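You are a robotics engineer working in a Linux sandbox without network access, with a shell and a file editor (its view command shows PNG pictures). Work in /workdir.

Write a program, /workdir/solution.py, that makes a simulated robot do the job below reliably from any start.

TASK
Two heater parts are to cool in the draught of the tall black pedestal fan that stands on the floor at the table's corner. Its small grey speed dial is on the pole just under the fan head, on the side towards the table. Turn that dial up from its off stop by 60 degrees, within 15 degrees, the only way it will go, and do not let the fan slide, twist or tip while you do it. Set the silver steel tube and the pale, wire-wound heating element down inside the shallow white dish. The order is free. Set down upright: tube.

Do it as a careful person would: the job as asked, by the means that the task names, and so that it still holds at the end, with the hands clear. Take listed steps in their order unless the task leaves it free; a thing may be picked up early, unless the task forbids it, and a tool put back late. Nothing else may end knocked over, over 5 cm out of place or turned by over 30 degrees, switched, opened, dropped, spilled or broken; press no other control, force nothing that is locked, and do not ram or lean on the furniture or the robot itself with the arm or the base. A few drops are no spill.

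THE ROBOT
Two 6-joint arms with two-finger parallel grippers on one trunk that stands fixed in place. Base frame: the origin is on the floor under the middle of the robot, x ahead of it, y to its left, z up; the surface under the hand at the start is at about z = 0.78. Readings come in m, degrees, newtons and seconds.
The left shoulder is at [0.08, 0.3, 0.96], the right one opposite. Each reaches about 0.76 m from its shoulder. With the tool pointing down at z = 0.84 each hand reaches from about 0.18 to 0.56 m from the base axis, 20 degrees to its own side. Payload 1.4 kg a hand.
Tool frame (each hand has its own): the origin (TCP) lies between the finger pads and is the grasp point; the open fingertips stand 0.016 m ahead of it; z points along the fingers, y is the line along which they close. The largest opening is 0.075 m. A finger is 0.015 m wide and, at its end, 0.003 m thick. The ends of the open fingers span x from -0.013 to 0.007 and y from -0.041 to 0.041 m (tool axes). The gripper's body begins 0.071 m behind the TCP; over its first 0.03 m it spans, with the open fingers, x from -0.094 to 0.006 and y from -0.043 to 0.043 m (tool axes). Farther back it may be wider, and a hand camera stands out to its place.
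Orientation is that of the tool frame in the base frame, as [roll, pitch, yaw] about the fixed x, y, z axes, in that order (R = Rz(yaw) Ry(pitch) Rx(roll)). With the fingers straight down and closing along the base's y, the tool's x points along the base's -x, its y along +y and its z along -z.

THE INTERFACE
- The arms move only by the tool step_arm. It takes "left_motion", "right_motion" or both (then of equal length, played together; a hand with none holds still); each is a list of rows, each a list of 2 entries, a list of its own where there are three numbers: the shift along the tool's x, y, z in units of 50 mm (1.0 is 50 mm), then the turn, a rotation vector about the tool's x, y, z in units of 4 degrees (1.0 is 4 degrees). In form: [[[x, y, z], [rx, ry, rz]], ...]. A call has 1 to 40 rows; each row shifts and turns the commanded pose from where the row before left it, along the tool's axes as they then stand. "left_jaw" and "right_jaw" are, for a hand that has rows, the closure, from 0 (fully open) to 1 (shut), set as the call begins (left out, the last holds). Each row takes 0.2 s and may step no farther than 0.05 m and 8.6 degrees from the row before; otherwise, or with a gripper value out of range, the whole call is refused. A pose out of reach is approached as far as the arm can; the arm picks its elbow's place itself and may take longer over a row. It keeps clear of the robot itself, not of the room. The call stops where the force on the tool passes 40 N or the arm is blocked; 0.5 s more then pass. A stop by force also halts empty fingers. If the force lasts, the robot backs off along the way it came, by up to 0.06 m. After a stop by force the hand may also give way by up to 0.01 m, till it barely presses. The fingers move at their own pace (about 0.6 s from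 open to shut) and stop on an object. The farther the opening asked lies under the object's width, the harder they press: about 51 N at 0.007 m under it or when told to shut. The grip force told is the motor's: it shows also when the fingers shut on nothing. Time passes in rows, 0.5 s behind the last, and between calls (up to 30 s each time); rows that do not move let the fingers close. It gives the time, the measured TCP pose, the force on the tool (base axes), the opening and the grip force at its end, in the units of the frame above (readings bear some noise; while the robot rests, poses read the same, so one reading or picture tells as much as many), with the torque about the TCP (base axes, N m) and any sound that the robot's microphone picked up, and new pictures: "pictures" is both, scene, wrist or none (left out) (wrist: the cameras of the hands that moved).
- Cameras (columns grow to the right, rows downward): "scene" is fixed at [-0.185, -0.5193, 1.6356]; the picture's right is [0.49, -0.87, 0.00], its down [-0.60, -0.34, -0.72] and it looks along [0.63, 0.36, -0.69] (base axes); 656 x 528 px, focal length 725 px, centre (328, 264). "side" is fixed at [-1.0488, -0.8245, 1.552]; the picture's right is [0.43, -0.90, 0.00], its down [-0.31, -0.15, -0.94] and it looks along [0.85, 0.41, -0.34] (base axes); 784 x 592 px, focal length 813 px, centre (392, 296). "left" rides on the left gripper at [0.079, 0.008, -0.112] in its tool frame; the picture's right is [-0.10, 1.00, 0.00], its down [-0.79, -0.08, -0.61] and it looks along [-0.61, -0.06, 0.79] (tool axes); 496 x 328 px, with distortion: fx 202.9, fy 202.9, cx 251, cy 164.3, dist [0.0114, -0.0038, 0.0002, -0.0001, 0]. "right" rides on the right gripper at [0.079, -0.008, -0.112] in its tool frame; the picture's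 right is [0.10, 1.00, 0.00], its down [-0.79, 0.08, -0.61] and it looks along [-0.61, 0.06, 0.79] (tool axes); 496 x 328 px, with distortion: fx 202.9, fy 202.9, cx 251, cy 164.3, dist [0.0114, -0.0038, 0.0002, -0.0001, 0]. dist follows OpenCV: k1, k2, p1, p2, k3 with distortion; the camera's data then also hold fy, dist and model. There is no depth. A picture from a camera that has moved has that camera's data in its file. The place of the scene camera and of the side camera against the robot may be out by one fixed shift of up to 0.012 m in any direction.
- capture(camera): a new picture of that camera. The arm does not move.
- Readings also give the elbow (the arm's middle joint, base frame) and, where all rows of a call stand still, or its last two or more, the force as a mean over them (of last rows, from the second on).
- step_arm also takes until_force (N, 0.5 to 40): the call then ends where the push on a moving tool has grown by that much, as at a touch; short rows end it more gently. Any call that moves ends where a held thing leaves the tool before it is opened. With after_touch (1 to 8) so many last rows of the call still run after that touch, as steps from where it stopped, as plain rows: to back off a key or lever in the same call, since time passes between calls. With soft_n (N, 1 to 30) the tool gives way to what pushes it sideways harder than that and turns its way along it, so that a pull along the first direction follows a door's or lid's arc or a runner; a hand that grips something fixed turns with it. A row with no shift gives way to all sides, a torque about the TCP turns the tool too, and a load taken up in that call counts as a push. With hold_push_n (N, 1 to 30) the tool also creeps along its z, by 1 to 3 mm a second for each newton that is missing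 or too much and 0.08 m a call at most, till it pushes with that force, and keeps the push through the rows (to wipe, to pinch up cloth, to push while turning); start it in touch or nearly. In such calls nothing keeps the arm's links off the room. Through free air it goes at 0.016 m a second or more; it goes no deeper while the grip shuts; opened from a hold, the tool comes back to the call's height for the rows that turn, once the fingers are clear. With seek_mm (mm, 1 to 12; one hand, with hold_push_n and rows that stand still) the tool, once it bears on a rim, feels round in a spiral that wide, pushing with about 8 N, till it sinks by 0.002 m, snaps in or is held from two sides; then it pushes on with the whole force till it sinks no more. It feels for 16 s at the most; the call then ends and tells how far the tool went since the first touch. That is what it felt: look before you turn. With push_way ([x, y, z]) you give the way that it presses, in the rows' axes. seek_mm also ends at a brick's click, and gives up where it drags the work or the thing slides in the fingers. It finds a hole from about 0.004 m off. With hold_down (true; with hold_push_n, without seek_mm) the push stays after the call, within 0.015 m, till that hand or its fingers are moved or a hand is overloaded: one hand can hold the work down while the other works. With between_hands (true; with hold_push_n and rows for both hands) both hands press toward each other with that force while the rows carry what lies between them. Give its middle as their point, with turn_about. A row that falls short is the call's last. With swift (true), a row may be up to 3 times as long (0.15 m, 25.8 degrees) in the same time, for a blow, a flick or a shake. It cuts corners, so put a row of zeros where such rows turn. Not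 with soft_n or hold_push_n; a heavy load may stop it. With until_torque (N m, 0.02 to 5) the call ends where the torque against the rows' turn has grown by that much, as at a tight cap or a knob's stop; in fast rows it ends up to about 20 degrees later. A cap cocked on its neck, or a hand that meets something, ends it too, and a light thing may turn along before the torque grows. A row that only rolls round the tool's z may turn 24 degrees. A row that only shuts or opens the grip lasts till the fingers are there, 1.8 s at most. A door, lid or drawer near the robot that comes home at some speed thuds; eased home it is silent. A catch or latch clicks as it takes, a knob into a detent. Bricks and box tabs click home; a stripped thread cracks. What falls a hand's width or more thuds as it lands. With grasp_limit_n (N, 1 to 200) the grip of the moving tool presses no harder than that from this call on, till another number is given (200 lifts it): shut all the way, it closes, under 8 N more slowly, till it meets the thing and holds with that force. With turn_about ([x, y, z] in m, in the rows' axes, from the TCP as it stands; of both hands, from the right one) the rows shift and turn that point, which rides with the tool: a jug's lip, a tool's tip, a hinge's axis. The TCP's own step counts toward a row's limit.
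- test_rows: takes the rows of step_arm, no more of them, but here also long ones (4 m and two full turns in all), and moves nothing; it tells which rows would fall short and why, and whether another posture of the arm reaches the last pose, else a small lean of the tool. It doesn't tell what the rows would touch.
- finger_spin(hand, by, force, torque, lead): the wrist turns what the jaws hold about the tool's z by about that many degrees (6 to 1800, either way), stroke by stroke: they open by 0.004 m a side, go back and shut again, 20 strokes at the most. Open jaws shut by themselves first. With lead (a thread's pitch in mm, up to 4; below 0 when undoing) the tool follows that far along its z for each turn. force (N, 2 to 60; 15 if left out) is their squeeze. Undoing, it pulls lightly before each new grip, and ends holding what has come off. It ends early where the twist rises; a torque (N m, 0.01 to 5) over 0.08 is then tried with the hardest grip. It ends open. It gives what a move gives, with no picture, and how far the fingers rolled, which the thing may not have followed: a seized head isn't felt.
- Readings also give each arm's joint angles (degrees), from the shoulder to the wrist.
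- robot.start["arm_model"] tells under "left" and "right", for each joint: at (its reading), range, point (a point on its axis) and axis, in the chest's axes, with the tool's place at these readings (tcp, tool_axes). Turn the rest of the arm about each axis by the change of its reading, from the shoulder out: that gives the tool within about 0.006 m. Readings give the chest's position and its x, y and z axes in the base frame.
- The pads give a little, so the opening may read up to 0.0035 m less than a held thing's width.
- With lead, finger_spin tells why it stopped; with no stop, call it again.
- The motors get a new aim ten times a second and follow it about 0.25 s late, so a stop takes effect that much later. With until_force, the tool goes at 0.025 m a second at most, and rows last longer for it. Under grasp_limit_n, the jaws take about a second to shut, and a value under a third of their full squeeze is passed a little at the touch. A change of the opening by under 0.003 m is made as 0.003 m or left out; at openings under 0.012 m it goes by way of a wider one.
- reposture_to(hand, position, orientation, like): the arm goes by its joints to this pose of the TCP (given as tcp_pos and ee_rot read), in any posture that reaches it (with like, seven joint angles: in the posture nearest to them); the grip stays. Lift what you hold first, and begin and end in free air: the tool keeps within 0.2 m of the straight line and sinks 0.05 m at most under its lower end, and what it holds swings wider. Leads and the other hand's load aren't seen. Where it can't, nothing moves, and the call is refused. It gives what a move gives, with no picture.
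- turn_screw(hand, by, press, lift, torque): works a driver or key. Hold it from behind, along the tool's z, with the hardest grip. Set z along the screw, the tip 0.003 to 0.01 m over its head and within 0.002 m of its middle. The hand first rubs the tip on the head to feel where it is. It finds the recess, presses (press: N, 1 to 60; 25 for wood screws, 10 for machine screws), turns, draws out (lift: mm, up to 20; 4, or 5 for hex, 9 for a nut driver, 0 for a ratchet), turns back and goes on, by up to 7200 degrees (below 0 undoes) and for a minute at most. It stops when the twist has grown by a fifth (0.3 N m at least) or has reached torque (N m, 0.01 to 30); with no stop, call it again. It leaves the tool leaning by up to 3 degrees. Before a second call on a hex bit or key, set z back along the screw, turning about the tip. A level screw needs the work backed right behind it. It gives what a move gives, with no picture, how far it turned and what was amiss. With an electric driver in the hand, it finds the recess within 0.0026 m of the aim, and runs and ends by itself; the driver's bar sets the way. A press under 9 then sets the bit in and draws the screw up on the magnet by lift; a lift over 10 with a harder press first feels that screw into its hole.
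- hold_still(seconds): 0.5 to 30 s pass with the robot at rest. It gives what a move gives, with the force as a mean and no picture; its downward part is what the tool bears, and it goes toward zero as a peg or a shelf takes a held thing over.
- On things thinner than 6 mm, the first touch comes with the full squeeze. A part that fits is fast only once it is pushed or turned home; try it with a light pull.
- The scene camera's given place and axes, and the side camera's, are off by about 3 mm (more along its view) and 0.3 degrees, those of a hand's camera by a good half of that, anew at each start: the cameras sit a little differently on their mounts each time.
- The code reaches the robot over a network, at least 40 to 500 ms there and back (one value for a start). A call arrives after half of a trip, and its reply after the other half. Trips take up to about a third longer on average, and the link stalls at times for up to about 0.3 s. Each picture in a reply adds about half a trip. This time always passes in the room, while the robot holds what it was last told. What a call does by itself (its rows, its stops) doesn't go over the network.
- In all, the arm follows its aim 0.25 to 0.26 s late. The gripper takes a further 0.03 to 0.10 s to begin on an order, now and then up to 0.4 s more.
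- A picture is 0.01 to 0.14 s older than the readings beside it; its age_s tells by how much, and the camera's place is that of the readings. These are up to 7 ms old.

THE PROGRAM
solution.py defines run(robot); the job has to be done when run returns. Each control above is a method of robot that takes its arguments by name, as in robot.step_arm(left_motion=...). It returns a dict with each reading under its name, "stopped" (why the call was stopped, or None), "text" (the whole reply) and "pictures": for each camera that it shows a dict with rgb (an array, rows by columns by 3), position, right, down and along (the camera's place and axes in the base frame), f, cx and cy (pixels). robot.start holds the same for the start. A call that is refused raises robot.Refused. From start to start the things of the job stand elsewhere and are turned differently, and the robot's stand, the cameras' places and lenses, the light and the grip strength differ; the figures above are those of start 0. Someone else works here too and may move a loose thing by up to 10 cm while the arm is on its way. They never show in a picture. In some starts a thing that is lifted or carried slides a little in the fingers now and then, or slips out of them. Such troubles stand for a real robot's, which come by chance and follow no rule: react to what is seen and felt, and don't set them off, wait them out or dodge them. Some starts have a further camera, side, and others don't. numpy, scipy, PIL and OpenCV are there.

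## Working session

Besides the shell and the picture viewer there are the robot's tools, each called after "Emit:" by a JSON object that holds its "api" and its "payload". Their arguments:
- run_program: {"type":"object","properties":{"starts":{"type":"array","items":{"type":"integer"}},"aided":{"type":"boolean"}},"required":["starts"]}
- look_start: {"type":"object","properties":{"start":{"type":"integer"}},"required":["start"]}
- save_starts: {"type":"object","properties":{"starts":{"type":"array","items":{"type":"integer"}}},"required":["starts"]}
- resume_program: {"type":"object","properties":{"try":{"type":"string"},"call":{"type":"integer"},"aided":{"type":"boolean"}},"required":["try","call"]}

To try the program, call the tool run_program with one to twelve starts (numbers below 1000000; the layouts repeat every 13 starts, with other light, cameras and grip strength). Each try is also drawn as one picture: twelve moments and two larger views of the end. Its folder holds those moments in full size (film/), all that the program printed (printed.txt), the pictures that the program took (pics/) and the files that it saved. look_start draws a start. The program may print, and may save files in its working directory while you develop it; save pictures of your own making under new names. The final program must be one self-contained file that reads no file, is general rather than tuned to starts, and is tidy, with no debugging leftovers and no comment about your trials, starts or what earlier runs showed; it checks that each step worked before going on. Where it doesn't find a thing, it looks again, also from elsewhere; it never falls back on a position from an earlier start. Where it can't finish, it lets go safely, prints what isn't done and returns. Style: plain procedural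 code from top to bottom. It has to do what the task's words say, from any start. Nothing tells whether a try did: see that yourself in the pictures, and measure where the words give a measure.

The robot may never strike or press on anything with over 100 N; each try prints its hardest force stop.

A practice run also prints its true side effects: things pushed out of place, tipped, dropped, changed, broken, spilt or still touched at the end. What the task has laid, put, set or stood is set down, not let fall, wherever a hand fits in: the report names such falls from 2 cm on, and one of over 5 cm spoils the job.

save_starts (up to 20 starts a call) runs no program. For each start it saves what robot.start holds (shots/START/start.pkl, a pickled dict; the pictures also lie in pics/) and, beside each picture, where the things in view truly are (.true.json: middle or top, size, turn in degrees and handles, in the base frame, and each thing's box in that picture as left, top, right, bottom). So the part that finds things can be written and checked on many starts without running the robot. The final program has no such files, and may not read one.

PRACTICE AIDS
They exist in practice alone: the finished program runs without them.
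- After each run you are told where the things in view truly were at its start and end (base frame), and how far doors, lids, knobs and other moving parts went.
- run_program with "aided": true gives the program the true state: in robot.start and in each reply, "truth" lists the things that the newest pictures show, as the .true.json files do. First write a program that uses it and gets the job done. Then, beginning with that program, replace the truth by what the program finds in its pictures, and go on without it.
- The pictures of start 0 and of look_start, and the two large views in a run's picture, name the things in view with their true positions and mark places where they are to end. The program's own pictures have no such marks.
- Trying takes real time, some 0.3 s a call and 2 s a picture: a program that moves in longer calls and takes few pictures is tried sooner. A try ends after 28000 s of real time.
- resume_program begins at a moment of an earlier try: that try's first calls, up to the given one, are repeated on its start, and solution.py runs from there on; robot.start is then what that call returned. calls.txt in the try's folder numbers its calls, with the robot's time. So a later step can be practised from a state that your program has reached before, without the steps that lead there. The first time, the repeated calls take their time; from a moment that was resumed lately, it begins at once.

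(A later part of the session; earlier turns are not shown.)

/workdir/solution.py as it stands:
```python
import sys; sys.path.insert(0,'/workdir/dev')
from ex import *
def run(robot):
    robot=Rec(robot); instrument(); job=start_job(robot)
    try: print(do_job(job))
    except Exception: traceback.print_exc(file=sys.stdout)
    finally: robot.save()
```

```bash
cd /workdir; cp final_039.py solution.py; cut -c1-260 runs/044_start83/debug.txt
```

```text
tally {}
find bench [ 0.387 -0.072  0.254  0.78  -0.001  0.002] 116 [214. 287.] [116, 115, 115, 110, 100]
tally {'bench': [230.0, 286.0]}
find fan [  0.743   0.343 -60.341   0.     -0.003  -0.01 ] 196 [341. 456.] [191, 190, 178, 171, 155, 102, 98, 196, 195, 194, 193, 175, 173, 165]
tally {'bench': [192.0, 233.0], 'fan': [339.0, 456.0]}
LOOK 0 call 0 t 0.0 seen ['be', 'fa'] 
tally {}
find bench [ 0.391 -0.065  0.198  0.78   0.014  0.003] 166 [284. 357.] [166, 152, 146, 140, 87, 79]
tally {'bench': [287.0, 355.0]}
find fan [  0.751   0.348 -59.928   0.     -0.03   -0.036] 238 [431. 578.] [238, 227, 222, 217, 207, 202, 127, 118, 238, 238, 236, 234, 232, 223, 204]
tally {'bench': [217.0, 278.0], 'fan': [418.0, 578.0]}
find dish [ 0.76  -0.185 75.633  0.78  -0.011 -0.003] 193 [344. 488.] [193, 192, 191, 190]
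tally {'bench': [207.0, 277.0], 'fan': [421.0, 576.0], 'dish': [333.0, 485.0]}
find element [ 0.599 -0.252 41.728  0.78   0.006  0.028] 67 [116. 140.] [67, 66, -14, -16]
tally {'bench': [180.0, 276.0], 'fan': [428.0, 579.0], 'dish': [341.0, 489.0], 'element': [108.0, 141.0]}
find tube [  0.447  -0.311 -70.371   0.78    0.021   0.007] 36 [ 69. 104.] [36, 35, 34, -16]
tally {'bench': [201.0, 273.0], 'fan': [423.0, 573.0], 'dish': [339.0, 489.0], 'element': [107.0, 137.0], 'tube': [64.0, 108.0]}
LOOK 1 call 2 t 15.3 seen ['be', 'fa', 'di', 'el', 'tu'] 
tally {'bench': [61.0, 77.0], 'fan': [151.0, 202.0], 'dish': [131.0, 153.0], 'element': [92.0, 103.0], 'tube': [4.0, 17.0]}
find tube [  0.453  -0.305 -69.231   0.78    0.022   0.005] 9 [15. 18.] [9, 2, 1, 1, -6]
find tube [  0.444  -0.272 -50.81    0.78    0.02    0.005] 2 [18. 51.] [9, 2, 1, 1, -6]
find tube [ 0.443 -0.271 90.874  0.78   0.02   0.004] 1 [15. 48.] [9, 2, 1, 1, -6]
find tube [ 0.379 -0.146 -5.251  0.78   0.02   0.005] 1 [13. 42.] [9, 2, 1, 1, -6]
find tube [  0.562  -0.416 -23.72    0.78    0.021   0.005] -6 [13. 60.] [9, 2, 1, 1, -6]
LOOK 2 call 5 t 53.6 seen ['be', 'fa', 'di', 'el'] 
plan [('element', 'dish'), ('tube', 'dish')] 5.91 1.54 [[0.72, -0.57, -0.33, -0.49, 0.15, -0.41, 0.35, -0.96], [0.94, 0.61, 0.1, 0.42, 0.44, -0.44, -0.27, 0.74]]
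plan [('tube', 'dish'), ('element', 'dish')] 6.16 1.57 [[0.96, 0.24, 0.11, 0.69, 0.59, -0.52, -0.08, 0.02], [0.74, -0.52, 0.29, -0.5, 0.11, -0.39, -0.3, 0.47]]
plan [('element', 'bench'), ('element', 'dish'), ('tube', 'dish')] 2.88 0.83 [[0.45, 0.74, 0.43, -1.0, 0.96, -0.23, 0.39, 1.0], [0.77, -0.87, 0.31, -0.57, 0.01, -0.49, -0.26, -0.24], [1.0, 0.94, 0.11, 0.31, 0.48, -0.54, -0.08, 0.6]]
plan [('element', 'bench'), ('tube', 'dish'), ('element', 'dish')] 2.72 0.82 [[0.41, 0.59, 0.3, -1.0, 0.57, -0.16, 0.48, -0.55], [0.97, 0.4, 0.06, 0.67, 0.37, -0.39, -0.36, 0.3], [0.75, -0.84, 0.28, -0.49, -0.0, -0.45, -0.12, 0.48]]
plan [('tube', 'bench'), ('element', 'dish'), ('tube', 'dish')] 6.18 1.55 [[0.48, -0.05, 0.07, -0.58, 1.0, -0.14, -0.0, -1.0], [0.72, -0.57, 0.34, -0.53, 0.14, -0.41, -0.01, -0.63], [0.96, 0.54, 0.12, 0.49, 0.59, -0.41, -0.26, 0.92]]
plan [('tube', 'bench'), ('tube', 'dish'), ('element', 'dish')] 8.57 1.54 [[0.2, 0.52, 0.77, -1.0, 0.98, -0.68, -0.37, 1.0], [1.0, 0.64, 0.88, -0.82, -0.61, 0.78, 0.07, 0.79], [0.72, -0.6, -0.39, -0.01, 0.1, -0.37, -0.61, 0.39]]
tally {'bench': [13.0, 18.0], 'fan': [13.0, 16.0], 'dish': [71.0, 121.0], 'element': [67.0, 85.0], 'tube': [0.0, 0.0]}
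LOOK 3 call 8 t 91.0 seen ['be', 'fa', 'di', 'el'] 
take 0.035 True t 91.0 None F [-4.0, 1.0, 0.6] w 0.0559 0.1  off [-12.8  -6.2  69.6] 0.2
tally {'bench': [12.0, 15.0], 'fan': [6.0, 9.0], 'dish': [56.0, 111.0], 'element': [10.0, 106.0], 'tube': [0.0, 0.0]}
find element [ 0.591 -0.312 42.451  0.78   0.009  0.012] 18 [44. 59.] [18, 14, 3, 2, -13]
tally {'bench': [12.0, 15.0], 'fan': [6.0, 9.0], 'dish': [56.0, 111.0], 'tube': [0.0, 0.0], 'element': [44.0, 63.0]}
LOOK 4 call 10 t 94.9 seen ['di', 'el'] 
take 0 True t 94.9 None F [-1.9, 0.5, 1.0] w 0.0559 0.1  off [-3.1 53.  33.8] 0.9
tally {'bench': [72.0, 104.0], 'fan': [152.0, 203.0], 'dish': [193.0, 230.0], 'tube': [40.0, 50.0]}
find element [ 0.593 -0.312 43.216  0.78   0.009  0.012] 31 [49. 59.] [31, 31, 31, 30, 28]
tally {'bench': [72.0, 104.0], 'fan': [152.0, 203.0], 'dish': [193.0, 230.0], 'tube': [40.0, 50.0], 'element': [48.0, 58.0]}
LOOK 5 call 14 t 108.3 seen ['be', 'fa', 'di', 'tu', 'el'] 
tally {'bench': [86.0, 108.0], 'fan': [154.0, 211.0], 'dish': [130.0, 175.0], 'tube': [36.0, 44.0], 'element': [61.0, 66.0]}
LOOK 6 call 16 t 116.5 seen ['be', 'fa', 'di', 'tu', 'el'] 
plan [('element', 'dish'), ('tube', 'dish')] 19.43 2.61 [[0.77, -0.43, 0.02, -0.41, 0.03, -0.4, -0.07, -0.79], [0.9, 0.13, 0.02, 0.35, 0.45, -0.38, 0.17, -0.01]]
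plan [('tube', 'dish'), ('element', 'dish')] 19.07 2.58 [[0.93, 0.21, 0.09, 0.63, 0.47, -0.47, -0.39, 0.94], [0.7, -0.95, -0.31, -0.5, 0.05, -0.41, 0.21, -0.78]]
plan [('element', 'bench'), ('element', 'dish'), ('tube', 'dish')] 6.77 1.4 [[0.34, 1.0, -0.03, -1.0, 0.67, -0.12, 0.42, 0.97], [0.75, -0.7, 0.08, -0.35, 0.0, -0.41, -0.43, -0.65], [0.95, 0.31, 0.11, 0.67, 0.44, -0.53, 0.07, -0.33]]
plan [('element', 'bench'), ('tube', 'dish'), ('element', 'dish')] 7.95 1.67 [[-0.01, 0.45, -0.98, -1.0, 0.5, 0.78, 0.11, 1.0], [1.0, 0.71, 0.14, 0.65, 0.55, -0.41, -0.09, 1.0], [0.74, 0.73, 0.98, -0.43, -0.01, 0.59, -0.23, -0.96]]
plan [('tube', 'bench'), ('element', 'dish'), ('tube', 'dish')] 19.2 2.59 [[0.66, 0.25, -0.02, -0.9, 0.67, -0.16, -0.6, 0.51], [0.75, -0.54, -0.29, -0.42, 0.07, -0.39, 0.33, 0.97], [0.9, 0.07, 0.04, 0.4, 0.54, -0.43, -0.43, 1.0]]
plan [('tube', 'bench'), ('tube', 'dish'), ('element', 'dish')] 20.19 2.58 [[0.07, -0.94, 0.65, -1.0, 0.19, -0.95, 0.42, 1.0], [1.0, 0.74, 0.74, 0.66, 0.36, 0.95, 0.03, -0.7], [0.7, -1.0, -0.04, -0.53, 0.04, -0.43, -0.77, -0.94]]
plan [('element', 'dish')] 18.51 2.58 [[0.74, -0.65, -0.4, -0.46, 0.06, -0.42, 0.08, -0.16]]
plan [('element', 'bench'), ('element', 'dish')] 6.21 1.42 [[0.34, 1.0, -0.17, -0.97, 1.0, -0.11, 0.11, 0.91], [0.74, -0.79, -0.0, -0.49, -0.0, -0.44, 0.02, -0.11]]
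plan [('tube', 'dish')] 0.01 0.18 [[0.85, 0.01, 0.06, -0.56, 0.37, -0.48, -0.0, -0.31]]
tally {'bench': [1.0, 10.0], 'fan': [0.0, 0.0], 'dish': [26.0, 43.0], 'tube': [36.0, 45.0], 'element': [47.0, 69.0]}
LOOK 7 call 19 t 156.0 seen ['di', 'tu', 'el'] 
take 0.035 True t 156.0 None F [-0.5, -1.8, 1.8] w 0.0631 0.0  off [-26.6  22.5  63.8] 1.5
tally {'bench': [0.0, 9.0], 'fan': [0.0, 0.0], 'dish': [20.0, 32.0], 'tube': [59.0, 74.0], 'element': [46.0, 69.0]}
LOOK 8 call 23 t 162.7 seen ['di', 'tu', 'el'] 
take 0 True t 162.7 None F [0.3, -0.9, -2.4] w 0.0631 0.0  off [-8.8 13.9 30.4] 2.6
shut t 170.6 None F [-0.2, 0.4, 1.1] w 0.038 22.1  off [-3.6 -1.7 -3. ] 1.3
lifted t 173.4 None F [-0.8, -0.4, -2.1] w 0.038 21.8  off [ 2.6  0.5 71.8] 0.8
tally {'bench': [59.0, 81.0], 'fan': [151.0, 199.0], 'dish': [150.0, 170.0], 'element': [109.0, 135.0]}
LOOK 9 call 28 t 174.4 seen ['be', 'fa', 'di', 'el'] 
spot 0.038437579082122635 [[0.82, 0.02, 0.04, -0.55, 0.38, -0.46, 0.0, -0.24]]
put 0 t 174.4 None F [-0.9, -1.1, -2.6] w 0.038 22.4  off [-273.4  -85.7   70.4] 61.6
ferry [0.    0.    0.012] 0.07 0.042
tally {'bench': [86.0, 105.0], 'fan': [161.0, 223.0], 'dish': [140.0, 168.0], 'element': [0.0, 0.0]}
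LOOK 10 call 30 t 181.3 seen ['be', 'fa', 'di'] 
put 1 t 181.3 None F [-7.4, -0.3, -0.7] w 0.038 21.8  off [-2.4  3.  63.7] 1.6
down 45 t 184.6 None F [-0.4, 0.6, 1.3] w 0.038 21.9  off [ 0.   1.8 46.3] 0.3
down 37 t 186.2 None F [-1.9, -0.5, 0.6] w 0.038 22.1  off [-1.5 -1.4 33.2] 0.4
down 24 t 187.8 None F [-3.9, -0.3, 1.1] w 0.038 21.5  off [ 0.4  1.2 25.2] 0.3
down 16 t 189.5 None F [-3.4, 0.8, 1.3] w 0.038 21.9  off [-0.8 -1.  15.8] 0.1
down 7 t 191.1 None F [-2.9, -0.7, 0.9] w 0.038 21.6  off [-1.1  0.3  4.5] 0.4
down -4 t 192.8 None F [-5.9, -1.0, 1.8] w 0.038 21.2  off [ 2.8 -0.6 -0.3] 1.3
down -9 t 194.4 None F [-7.5, -1.2, 1.1] w 0.038 21.4  off [ 3.9  1.  -0.7] 0.7
tally {'bench': [67.0, 102.0], 'fan': [163.0, 222.0], 'dish': [151.0, 211.0], 'element': [0.0, 0.0]}
LOOK 11 call 39 t 196.5 seen ['be', 'fa', 'di'] 
open t 199.6 None F [-0.8, 0.5, 0.7] w 0.0559 0.0 
tally {'bench': [95.0, 111.0], 'fan': [164.0, 218.0], 'dish': [150.0, 168.0], 'tube': [44.0, 64.0], 'element': [0.0, 0.0]}
LOOK 12 call 44 t 210.6 seen ['be', 'fa', 'di', 'tu'] 
plan [('element', 'dish')] 22.54 2.59 [[0.87, -0.98, -0.21, 0.67, 0.01, -0.44, -0.07, -0.13]]
plan [('element', 'bench'), ('element', 'dish')] 9.26 1.6 [[0.4, 1.0, 0.27, -0.97, 0.91, -0.24, -0.2, -0.78], [0.82, -0.97, 0.34, 0.59, 0.03, -0.41, 0.22, 0.42]]
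tally {'bench': [75.0, 92.0], 'fan': [151.0, 198.0], 'dish': [129.0, 137.0], 'tube': [54.0, 73.0]}
find element [ 0.592 -0.312 42.921  0.78   0.008  0.014] 24 [39. 49.] [24, 24, 23, 22, -12]
tally {'bench': [75.0, 92.0], 'fan': [151.0, 198.0], 'dish': [129.0, 137.0], 'tube': [56.0, 77.0], 'element': [39.0, 49.0]}
LOOK 13 call 46 t 220.9 seen ['be', 'fa', 'di', 'tu', 'el'] 
tally {'bench': [97.0, 116.0], 'fan': [163.0, 225.0], 'dish': [154.0, 178.0], 'tube': [76.0, 126.0], 'element': [104.0, 123.0]}
find tube [  0.735  -0.22  -47.862   0.784  -0.003  -0.002] 37 [ 73. 118.] [37, 37, 36, 36, 0]
LOOK 14 call 48 t 228.6 seen ['be', 'fa', 'di', 'tu', 'el'] 
plan [('element', 'dish')] 22.39 2.58 [[0.87, -1.0, -0.06, 0.62, 0.0, -0.44, 0.02, 0.9]]
plan [('element', 'bench'), ('element', 'dish')] 9.28 1.42 [[0.34, 1.0, 0.14, -1.0, 0.61, -0.26, -0.17, 0.43], [0.79, -0.86, 0.35, 0.56, 0.02, -0.43, -0.11, -0.99]]
tally {'bench': [86.0, 123.0], 'fan': [151.0, 198.0], 'dish': [161.0, 180.0], 'tube': [71.0, 105.0]}
find element [ 0.593 -0.312 42.659  0.78   0.009  0.018] 44 [69. 83.] [44, 44, 44, 43, 41]
tally {'bench': [86.0, 123.0], 'fan': [151.0, 198.0], 'dish': [162.0, 180.0], 'tube': [72.0, 106.0], 'element': [67.0, 82.0]}
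LOOK 15 call 51 t 242.4 seen ['be', 'fa', 'di', 'tu', 'el'] 
tally {'bench': [100.0, 118.0], 'fan': [156.0, 209.0], 'dish': [153.0, 176.0], 'tube': [62.0, 107.0], 'element': [54.0, 60.0]}
find tube [  0.735  -0.221 -45.497   0.784  -0.01    0.001] 30 [ 63. 108.] [30, 29, 29, 28, 28]
LOOK 16 call 53 t 250.3 seen ['be', 'fa', 'di', 'tu', 'el'] 
afresh 64 76 [  0.756   0.352 -59.997  -0.     -0.025  -0.055] [  0.748   0.348 -59.852  -0.     -0.025  -0.051]
fan [120. 161.] [  0.748   0.348 -59.852  -0.     -0.025  -0.051] [-0.5 -0.5  0.2 -0.5 -1.3 -2.9 -0.2 -0.   0.2 -0.1 -0.1  0. ]
fan [52. 90.] [  0.748   0.348 -59.853  -0.     -0.03   -0.055] [-0.4 -0.5  0.2 -0.7 -1.3 -2.7  0.1 -0.1  0.  -0.1 -0.1  0.2]
fan [57. 82.] [  0.749   0.348 -59.859  -0.     -0.03   -0.054] [-0.4 -0.4  0.2 -0.7 -1.4 -2.7 -0.1 -0.   0.1 -0.1 -0.2  0.2]
fan [48. 79.] [  0.748   0.348 -59.857  -0.     -0.03   -0.055] [-0.4 -0.4  0.2 -0.8 -1.3 -2.7  0.   0.   0.1 -0.1 -0.1  0.1]
shut t 279.9 None F [-8.5, -0.1, 2.1] w 0.0274 46.4  off [0.3 1.2 0.1] 0.2
swung 21.666666666666668 t 288.3 None F [-3.5, -0.8, -2.1] w 0.0274 46.1  off [0.3 1.3 2.3] 1.2
let t 289.9 None F [-1.1, -0.9, -1.0] w 0.0445 0.0  off [ 1.6 -0.7  2.6] 0.5
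shut t 295.4 None F [-3.8, 0.5, 2.1] w 0.0274 46.7  off [-0.4 -0.   0.1] 0.6
swung 43.333333333333336 t 303.9 None F [0.2, -0.5, -2.6] w 0.0274 47.0  off [-0.7  0.5  3. ] 0.6
let t 305.5 None F [-1.3, -0.1, -2.5] w 0.0445 0.1  off [-0.7  0.5  3. ] 0.6
shut t 312.5 None F [-5.5, 0.6, 2.0] w 0.0274 45.5  off [ 0.7 -0.5  0.5] 0.5
swung 59.583333333333336 t 318.6 None F [7.1, -0.9, -3.3] w 0.0274 46.0 click off [-0.  -1.   2.6] 0.8
let t 320.6 None F [-0.4, 0.0, 0.7] w 0.0445 0.1  off [ 0.2 -1.3  2. ] 0.8
afresh 61 64 [  0.748   0.35  -60.065  -0.     -0.031  -0.054] [  0.748   0.348 -59.857  -0.     -0.03   -0.054]
fan [103. 140.] [  0.748   0.348 -59.857  -0.     -0.03   -0.054] [-0.4 -0.4  0.2 -0.7 -1.3 -2.7 -0.1  0.1  0.   0.1  0.1  0. ]
pointer 56 0.6875933526940126
tally {'bench': [88.0, 109.0], 'fan': [134.0, 205.0], 'dish': [136.0, 175.0], 'tube': [74.0, 113.0], 'element': [64.0, 67.0]}
LOOK 17 call 97 t 342.4 seen ['be', 'fa', 'di', 'tu', 'el'] 
plan [('element', 'dish')] 22.58 2.58 [[0.87, -1.0, -0.35, 0.55, 0.02, -0.46, 0.04, 1.0]]
plan [('element', 'bench'), ('element', 'dish')] 10.54 1.7 [[-0.03, 0.76, -0.84, -1.0, -0.1, 0.73, 0.08, -1.0], [0.81, 1.0, 0.94, 0.56, 0.07, 0.6, -0.04, -0.84]]
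tally {'bench': [74.0, 110.0], 'fan': [129.0, 195.0], 'dish': [187.0, 215.0], 'tube': [81.0, 112.0]}
find element [ 0.593 -0.312 42.903  0.78   0.01   0.019] 37 [57. 68.] [37, 37, 36, 36, 35]
tally {'bench': [74.0, 110.0], 'fan': [129.0, 195.0], 'dish': [185.0, 214.0], 'tube': [80.0, 112.0], 'element': [57.0, 68.0]}
LOOK 18 call 100 t 354.4 seen ['be', 'fa', 'di', 'tu', 'el'] 
tally {'bench': [88.0, 111.0], 'fan': [131.0, 203.0], 'dish': [154.0, 190.0], 'tube': [66.0, 118.0], 'element': [74.0, 80.0]}
find tube [ 0.736 -0.221 -4.066  0.784  0.005 -0.005] 31 [ 66. 118.] [31, 30, 30, 29, -4]
LOOK 19 call 102 t 361.4 seen ['be', 'fa', 'di', 'tu', 'el'] 
plan [('element', 'dish')] 22.6 2.58 [[0.88, -1.0, 0.1, 0.58, 0.02, -0.46, 0.03, -1.0]]
plan [('element', 'bench'), ('element', 'dish')] 9.18 1.41 [[0.34, 1.0, 0.22, -0.9, 0.82, -0.19, -0.24, 0.84], [0.79, -0.85, -0.12, 0.61, 0.04, -0.41, -0.18, -0.14]]
tally {'bench': [82.0, 102.0], 'fan': [129.0, 194.0], 'dish': [147.0, 161.0], 'tube': [25.0, 32.0]}
find element [ 0.594 -0.312 42.323  0.78  -0.015 -0.006] 36 [59. 73.] [36, 35, 35, 35, 31]
tally {'bench': [81.0, 101.0], 'fan': [129.0, 194.0], 'dish': [147.0, 160.0], 'tube': [26.0, 33.0], 'element': [58.0, 73.0]}
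LOOK 20 call 105 t 373.5 seen ['be', 'fa', 'di', 'tu', 'el'] 
tally {'bench': [86.0, 105.0], 'fan': [132.0, 199.0], 'dish': [150.0, 173.0], 'tube': [60.0, 99.0], 'element': [122.0, 136.0]}
find tube [  0.735  -0.22  147.835   0.784  -0.015   0.005] 31 [ 61. 102.] [31, 31, 30, 30, -9]
LOOK 21 call 107 t 379.9 seen ['be', 'fa', 'di', 'tu', 'el'] 
```

View /workdir/runs/044_start83/film.png

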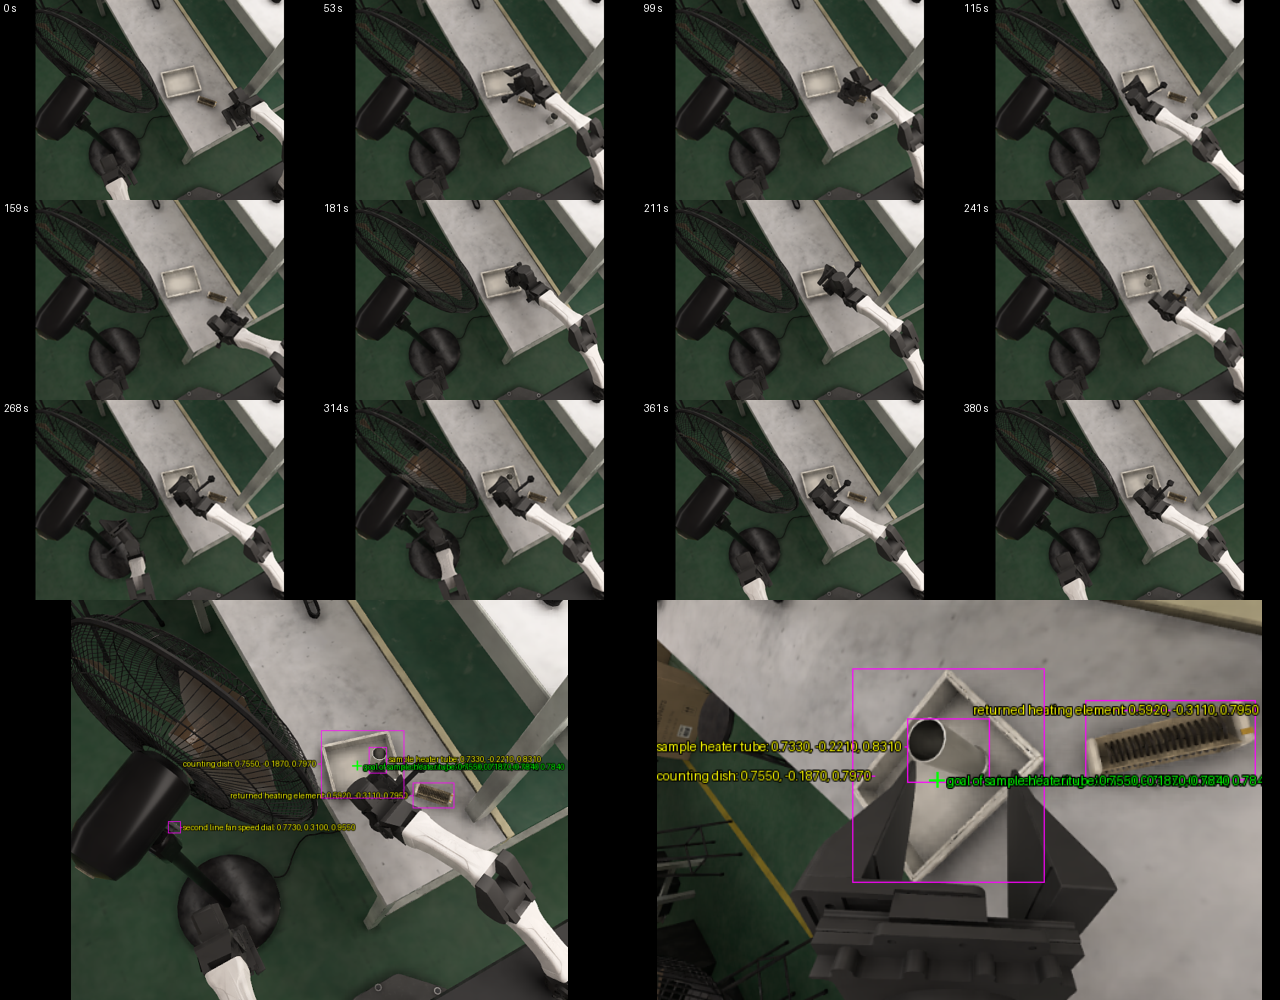

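```bash
cd /workdir; ls -lt dev | head -50; sed -n 200,313p src/p1.py
```

```text
total 1785904
drwxr-xr-x 2 agent agent      4096 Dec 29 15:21 __pycache__
-rw-r--r-- 1 agent agent     90830 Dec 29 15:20 main.py
-rw-r--r-- 1 agent agent      1835 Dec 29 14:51 w4.py
-rw-r--r-- 1 agent agent      1138 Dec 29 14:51 w3.py
-rw-r--r-- 1 agent agent       903 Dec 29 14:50 w2.py
-rw-r--r-- 1 agent agent      1577 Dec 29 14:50 w1.py
-rw-r--r-- 1 agent agent      1274 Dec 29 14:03 solution_dial.py
-rw-r--r-- 1 agent agent      1239 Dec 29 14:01 d13.py
-rw-r--r-- 1 agent agent      2196 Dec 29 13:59 d12.py
-rw-r--r-- 1 agent agent      2129 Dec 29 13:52 d11.py
-rw-r--r-- 1 agent agent      1983 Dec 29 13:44 d10.py
-rw-r--r-- 1 agent agent       579 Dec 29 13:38 d9.py
-rw-r--r-- 1 agent agent      1140 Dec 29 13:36 d7.py
-rw-r--r-- 1 agent agent      1991 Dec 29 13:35 d6.py
-rw-r--r-- 1 agent agent       249 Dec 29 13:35 d8.py
-rw-r--r-- 1 agent agent      2160 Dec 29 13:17 d5.py
-rw-r--r-- 1 agent agent       790 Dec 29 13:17 d4.py
-rw-r--r-- 1 agent agent       638 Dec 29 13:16 d3.py
-rw-r--r-- 1 agent agent       710 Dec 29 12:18 c8.py
-rw-r--r-- 1 agent agent       393 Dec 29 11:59 lt.py
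-rw-r--r-- 1 agent agent      1143 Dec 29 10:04 solution_topple.py
-rw-r--r-- 1 agent agent      1664 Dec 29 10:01 lc.py
-rw-r--r-- 1 agent agent       499 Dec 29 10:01 e8.py
-rw-r--r-- 1 agent agent      3142 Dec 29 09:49 e7.py
-rw-r--r-- 1 agent agent      1090 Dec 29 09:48 lk.py
-rw-r--r-- 1 agent agent       975 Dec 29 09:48 lv2.py
-rw-r--r-- 1 agent agent       746 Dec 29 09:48 lr2.py
-rw-r--r-- 1 agent agent       884 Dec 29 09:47 lv.py
-rw-r--r-- 1 agent agent       694 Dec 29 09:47 lr.py
-rw-r--r-- 1 agent agent      3301 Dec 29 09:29 e6.py
-rw-r--r-- 1 agent agent      3195 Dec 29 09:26 ls2.py
-rw-r--r-- 1 agent agent      1452 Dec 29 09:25 ls1.py
-rw-r--r-- 1 agent agent      1554 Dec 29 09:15 le.py
-rw-r--r-- 1 agent agent 210477543 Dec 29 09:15 lying.pkl
-rw-r--r-- 1 agent agent      1750 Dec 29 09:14 ld2.py
-rw-r--r-- 1 agent agent      1882 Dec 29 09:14 ld.py
-rw-r--r-- 1 agent agent      2184 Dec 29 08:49 solution_lying.py
-rw-r--r-- 1 agent agent      1568 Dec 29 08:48 fc.py
-rw-r--r-- 1 agent agent       594 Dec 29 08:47 fv.py
-rw-r--r-- 1 agent agent      1575 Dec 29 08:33 ft.py
-rw-r--r-- 1 agent agent       956 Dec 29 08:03 solution_res46.py
-rw-r--r-- 1 agent agent      2106 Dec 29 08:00 c7b.txt
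-rw-r--r-- 1 agent agent      2866 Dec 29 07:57 c7a.txt
-rw-r--r-- 1 agent agent      1820 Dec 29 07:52 c7.py
-rw-r--r-- 1 agent agent      1268 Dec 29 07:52 c3.py
-rw-r--r-- 1 agent agent      4678 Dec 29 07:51 ed.py
-rw-r--r-- 1 agent agent       421 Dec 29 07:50 pp.py
-rw-r--r-- 1 agent agent       548 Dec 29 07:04 pv.py
-rw-r--r-- 1 agent agent      1326 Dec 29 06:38 pt4.py
                rod(head, 0.0675, -0.115, 0.12, room), cage]
    if name == "bench":
        return [block(pose, [0, -1.2, -0.8], [2.5, 0, 0]), block(pose, *POST, room),
                block(pose, [0, -0.9, 0.48], [2.5, -0.327, 0.55], room)]
    if name == "tube":
        return [rod(pose, TUBE_RADIUS + 0.001, 0, TUBE_HEIGHT, room)]
    if name == "element":
        return [block(pose, -ELEMENT_HALF * [1, 1, 0], ELEMENT_HALF * [1, 1, 2], room)]
    (a, b), w, h = DISH_HALF, DISH_WALL, DISH_HEIGHT
    return [block(pose, [-a, -b, 0], [a, w - b, h], room), block(pose, [-a, b - w, 0], [a, b, h], room),
            block(pose, [-a, -b, 0], [w - a, b, h], room), block(pose, [a - w, -b, 0], [a, b, h], room)]


def thing_balls(name):
    """Balls that cover a part, in its own frame."""
    if name == "tube":
        return beads([0, 0, 0.017, 0.021], [0, 0, TUBE_HEIGHT - 0.015, 0.02], 5)
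    return beads([-0.036, 0, ELEMENT_HALF[2], 0.02], [0.036, 0, ELEMENT_HALF[2], 0.02], 5)


def lying(name, slope=0):
    """A part's frame when it lies along x with its middle over the origin, at this slope with its low end on the ground."""
    length, radius, down = (TUBE_HEIGHT, FOOT_RADIUS, TUBE_HEIGHT / 2) if name == "tube" else ELEMENT_HALF * [2, 1, 1]
    height = length / 2 * np.abs(np.sin(np.radians(slope))) + radius * np.cos(np.radians(slope))
    on_side = turn(Z, 90) @ turn(X, 90) if name == "tube" else np.eye(3)
    return frame(turn(Y, slope) @ on_side, np.multiply.outer(height, Z)) @ shift(-down * Z)


def toppled(name, poses):
    return name == "tube" and np.all(poses[..., 2, 2] < 0.95)


def wall_gap(poses, name):
    """How far a part keeps inside the walls, at these poses in the dish's frame."""
    shape = lathe((FOOT_RADIUS, 0), (TUBE_RADIUS, TUBE_HEIGHT)) if name == "tube" else rectangle(*ELEMENT_HALF)
    return (DISH_HALF - DISH_WALL - np.abs(carry(poses, shape)[..., :2])).min((-1, -2))


def arm_obstacles(hand, q, room):
    upper, fore, wrist, tool = link_frames(hand, q)
    return [rod(upper, 0.052, -0.05, UPPER_ARM + 0.05, room), block(wrist, [-0.1, -0.04, -0.1], [0.01, 0.04, 0.04], room),
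            rod(fore @ shift(-FOREARM_OFFSET * X), 0.05, -0.02, FOREARM + 0.04, room),
            block(tool, [-0.095, -0.06, -0.2], [0.1, 0.06, 0.016], room)]


DECK = block(np.eye(4), [-0.1, -0.43, 0.81], [0.155, 0.43, 0.87], 0.005)
MAST = rod(shift([-0.02, 0, 0]), 0.05, 0, 1.7, 0.02)


def distance(obstacle, points):
    shape, pose, half, room = obstacle
    x, y, z = np.abs(np.tensordot(pose[:3, :3], points - pose[:3, 3], (0, -1)))
    if shape == "block":
        beyond = [x - half[0], y - half[1], z - half[2]]
    else:
        radius = np.sqrt(x * x + y * y)
        depth = half[2] if shape == "rod" else np.interp(radius, [0.145, 0.235, 0.29], [0.08, 0.062, 0.02])
        beyond = [radius - half[0], z - depth]
    return np.sqrt(sum(np.maximum(d, 0) ** 2 for d in beyond)) + np.minimum(np.max(beyond, 0), 0) - room


def gap(obstacles, centres, radii, most=0.05):
    """The least distance between sets of balls and the obstacles, counted up to a limit."""
    points, sizes = centres.reshape(-1, 3), np.broadcast_to(radii, centres.shape[:-1]).ravel()
    columns, margins = np.ascontiguousarray(points.T, np.float32), (sizes + most).astype(np.float32)
    least = np.full(len(points), most)
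    for obstacle in obstacles:
        _, pose, half, room = obstacle
        bounds = zip(columns, pose[:3, 3].tolist(), (np.abs(pose[:3, :3]) @ half + room).tolist())
        near = np.flatnonzero(np.all([np.abs(c - middle) - extent < margins for c, middle, extent in bounds], 0))
        least[near] = np.minimum(least[near], distance(obstacle, points[near]) - sizes[near])
    return least.reshape(centres.shape[:-1]).min(-1)


def clearance(hand, q, opening, obstacles, load=None):
    return gap(obstacles, *body_balls(hand, q, opening, load))


def plan_joint_path(hand, start, goal, opening, obstacles, load=None, wish=0.03):
    """Tool poses along a clear way through joint space, found in a random road map; None if there is none."""
    weight, ends = np.array([1, 1, 0.8, 0.5, 0.4, 0.25]) / 120, np.array([start, goal])
    end_gaps = clearance(hand, ends, opening, obstacles, load)
    least = min(end_gaps.min() - 0.002, 0.005)

    def best_route(nodes, i, j, checks):
        way = np.linspace(nodes[i], nodes[j], checks + 2)[1:-1]
        free = clearance(hand, way, opening, obstacles, load)
        crowding = (np.maximum(1 - free / wish, 0) ** 2).mean(0)
        cost = 0.005 + np.linalg.norm((nodes[i] - nodes[j]) * weight, axis=-1) * (1 + 10 * crowding)
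        clear = (free.min(0) > least) & (joint_margin(way).min(0) > -3)
        graph = csr_matrix((cost[clear], (i[clear], j[clear])), (len(nodes), len(nodes)))
        before, route = dijkstra(graph, False, len(nodes) - 1, True)[1], [0]
        while before[route[-1]] >= 0:
            route.append(before[route[-1]])
        return nodes[route] if len(route) > 1 else None

    direct, rng = np.linspace(start, goal, 40), np.random.default_rng(0)
    enough = np.clip(np.linspace(*end_gaps, 40) - 0.003, least, wish)
    if np.all(clearance(hand, direct, opening, obstacles, load) > enough) and joint_margin(direct).min() > -3:
        return link_frames(hand, direct)[3]
    for count in (250, 500, 800):
        nodes = start + rng.uniform(-0.3, 1.3, (6 * count, 1)).clip(0, 1) * (goal - start)
        nodes += rng.normal(size=nodes.shape) * rng.uniform(3, 35, (len(nodes), 1)) * [0.5, 1, 1, 1, 1, 1]
        nodes = nodes[(joint_margin(nodes) > 8) & (nodes[:, 2] > 40)]
        nodes = nodes[clearance(hand, nodes, opening, obstacles, load) > least + 0.01]
        nodes = np.vstack([start, nodes[:count], goal])
        j = cKDTree(nodes * weight).query(nodes * weight, min(12, len(nodes)))[1]
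        pairs = np.unique(np.sort(np.c_[np.repeat(j[:, 0], j.shape[1] - 1), j[:, 1:].ravel()], 1), axis=0)
        route = best_route(nodes, *pairs.T, 4)
        if route is not None:
            route = best_route(route, *np.triu_indices(len(route), 1), 40)
        if route is not None:
            return link_frames(hand, np.vstack([np.linspace(a, b, 30) for a, b in zip(route, route[1:])]))[3]
    return None
```

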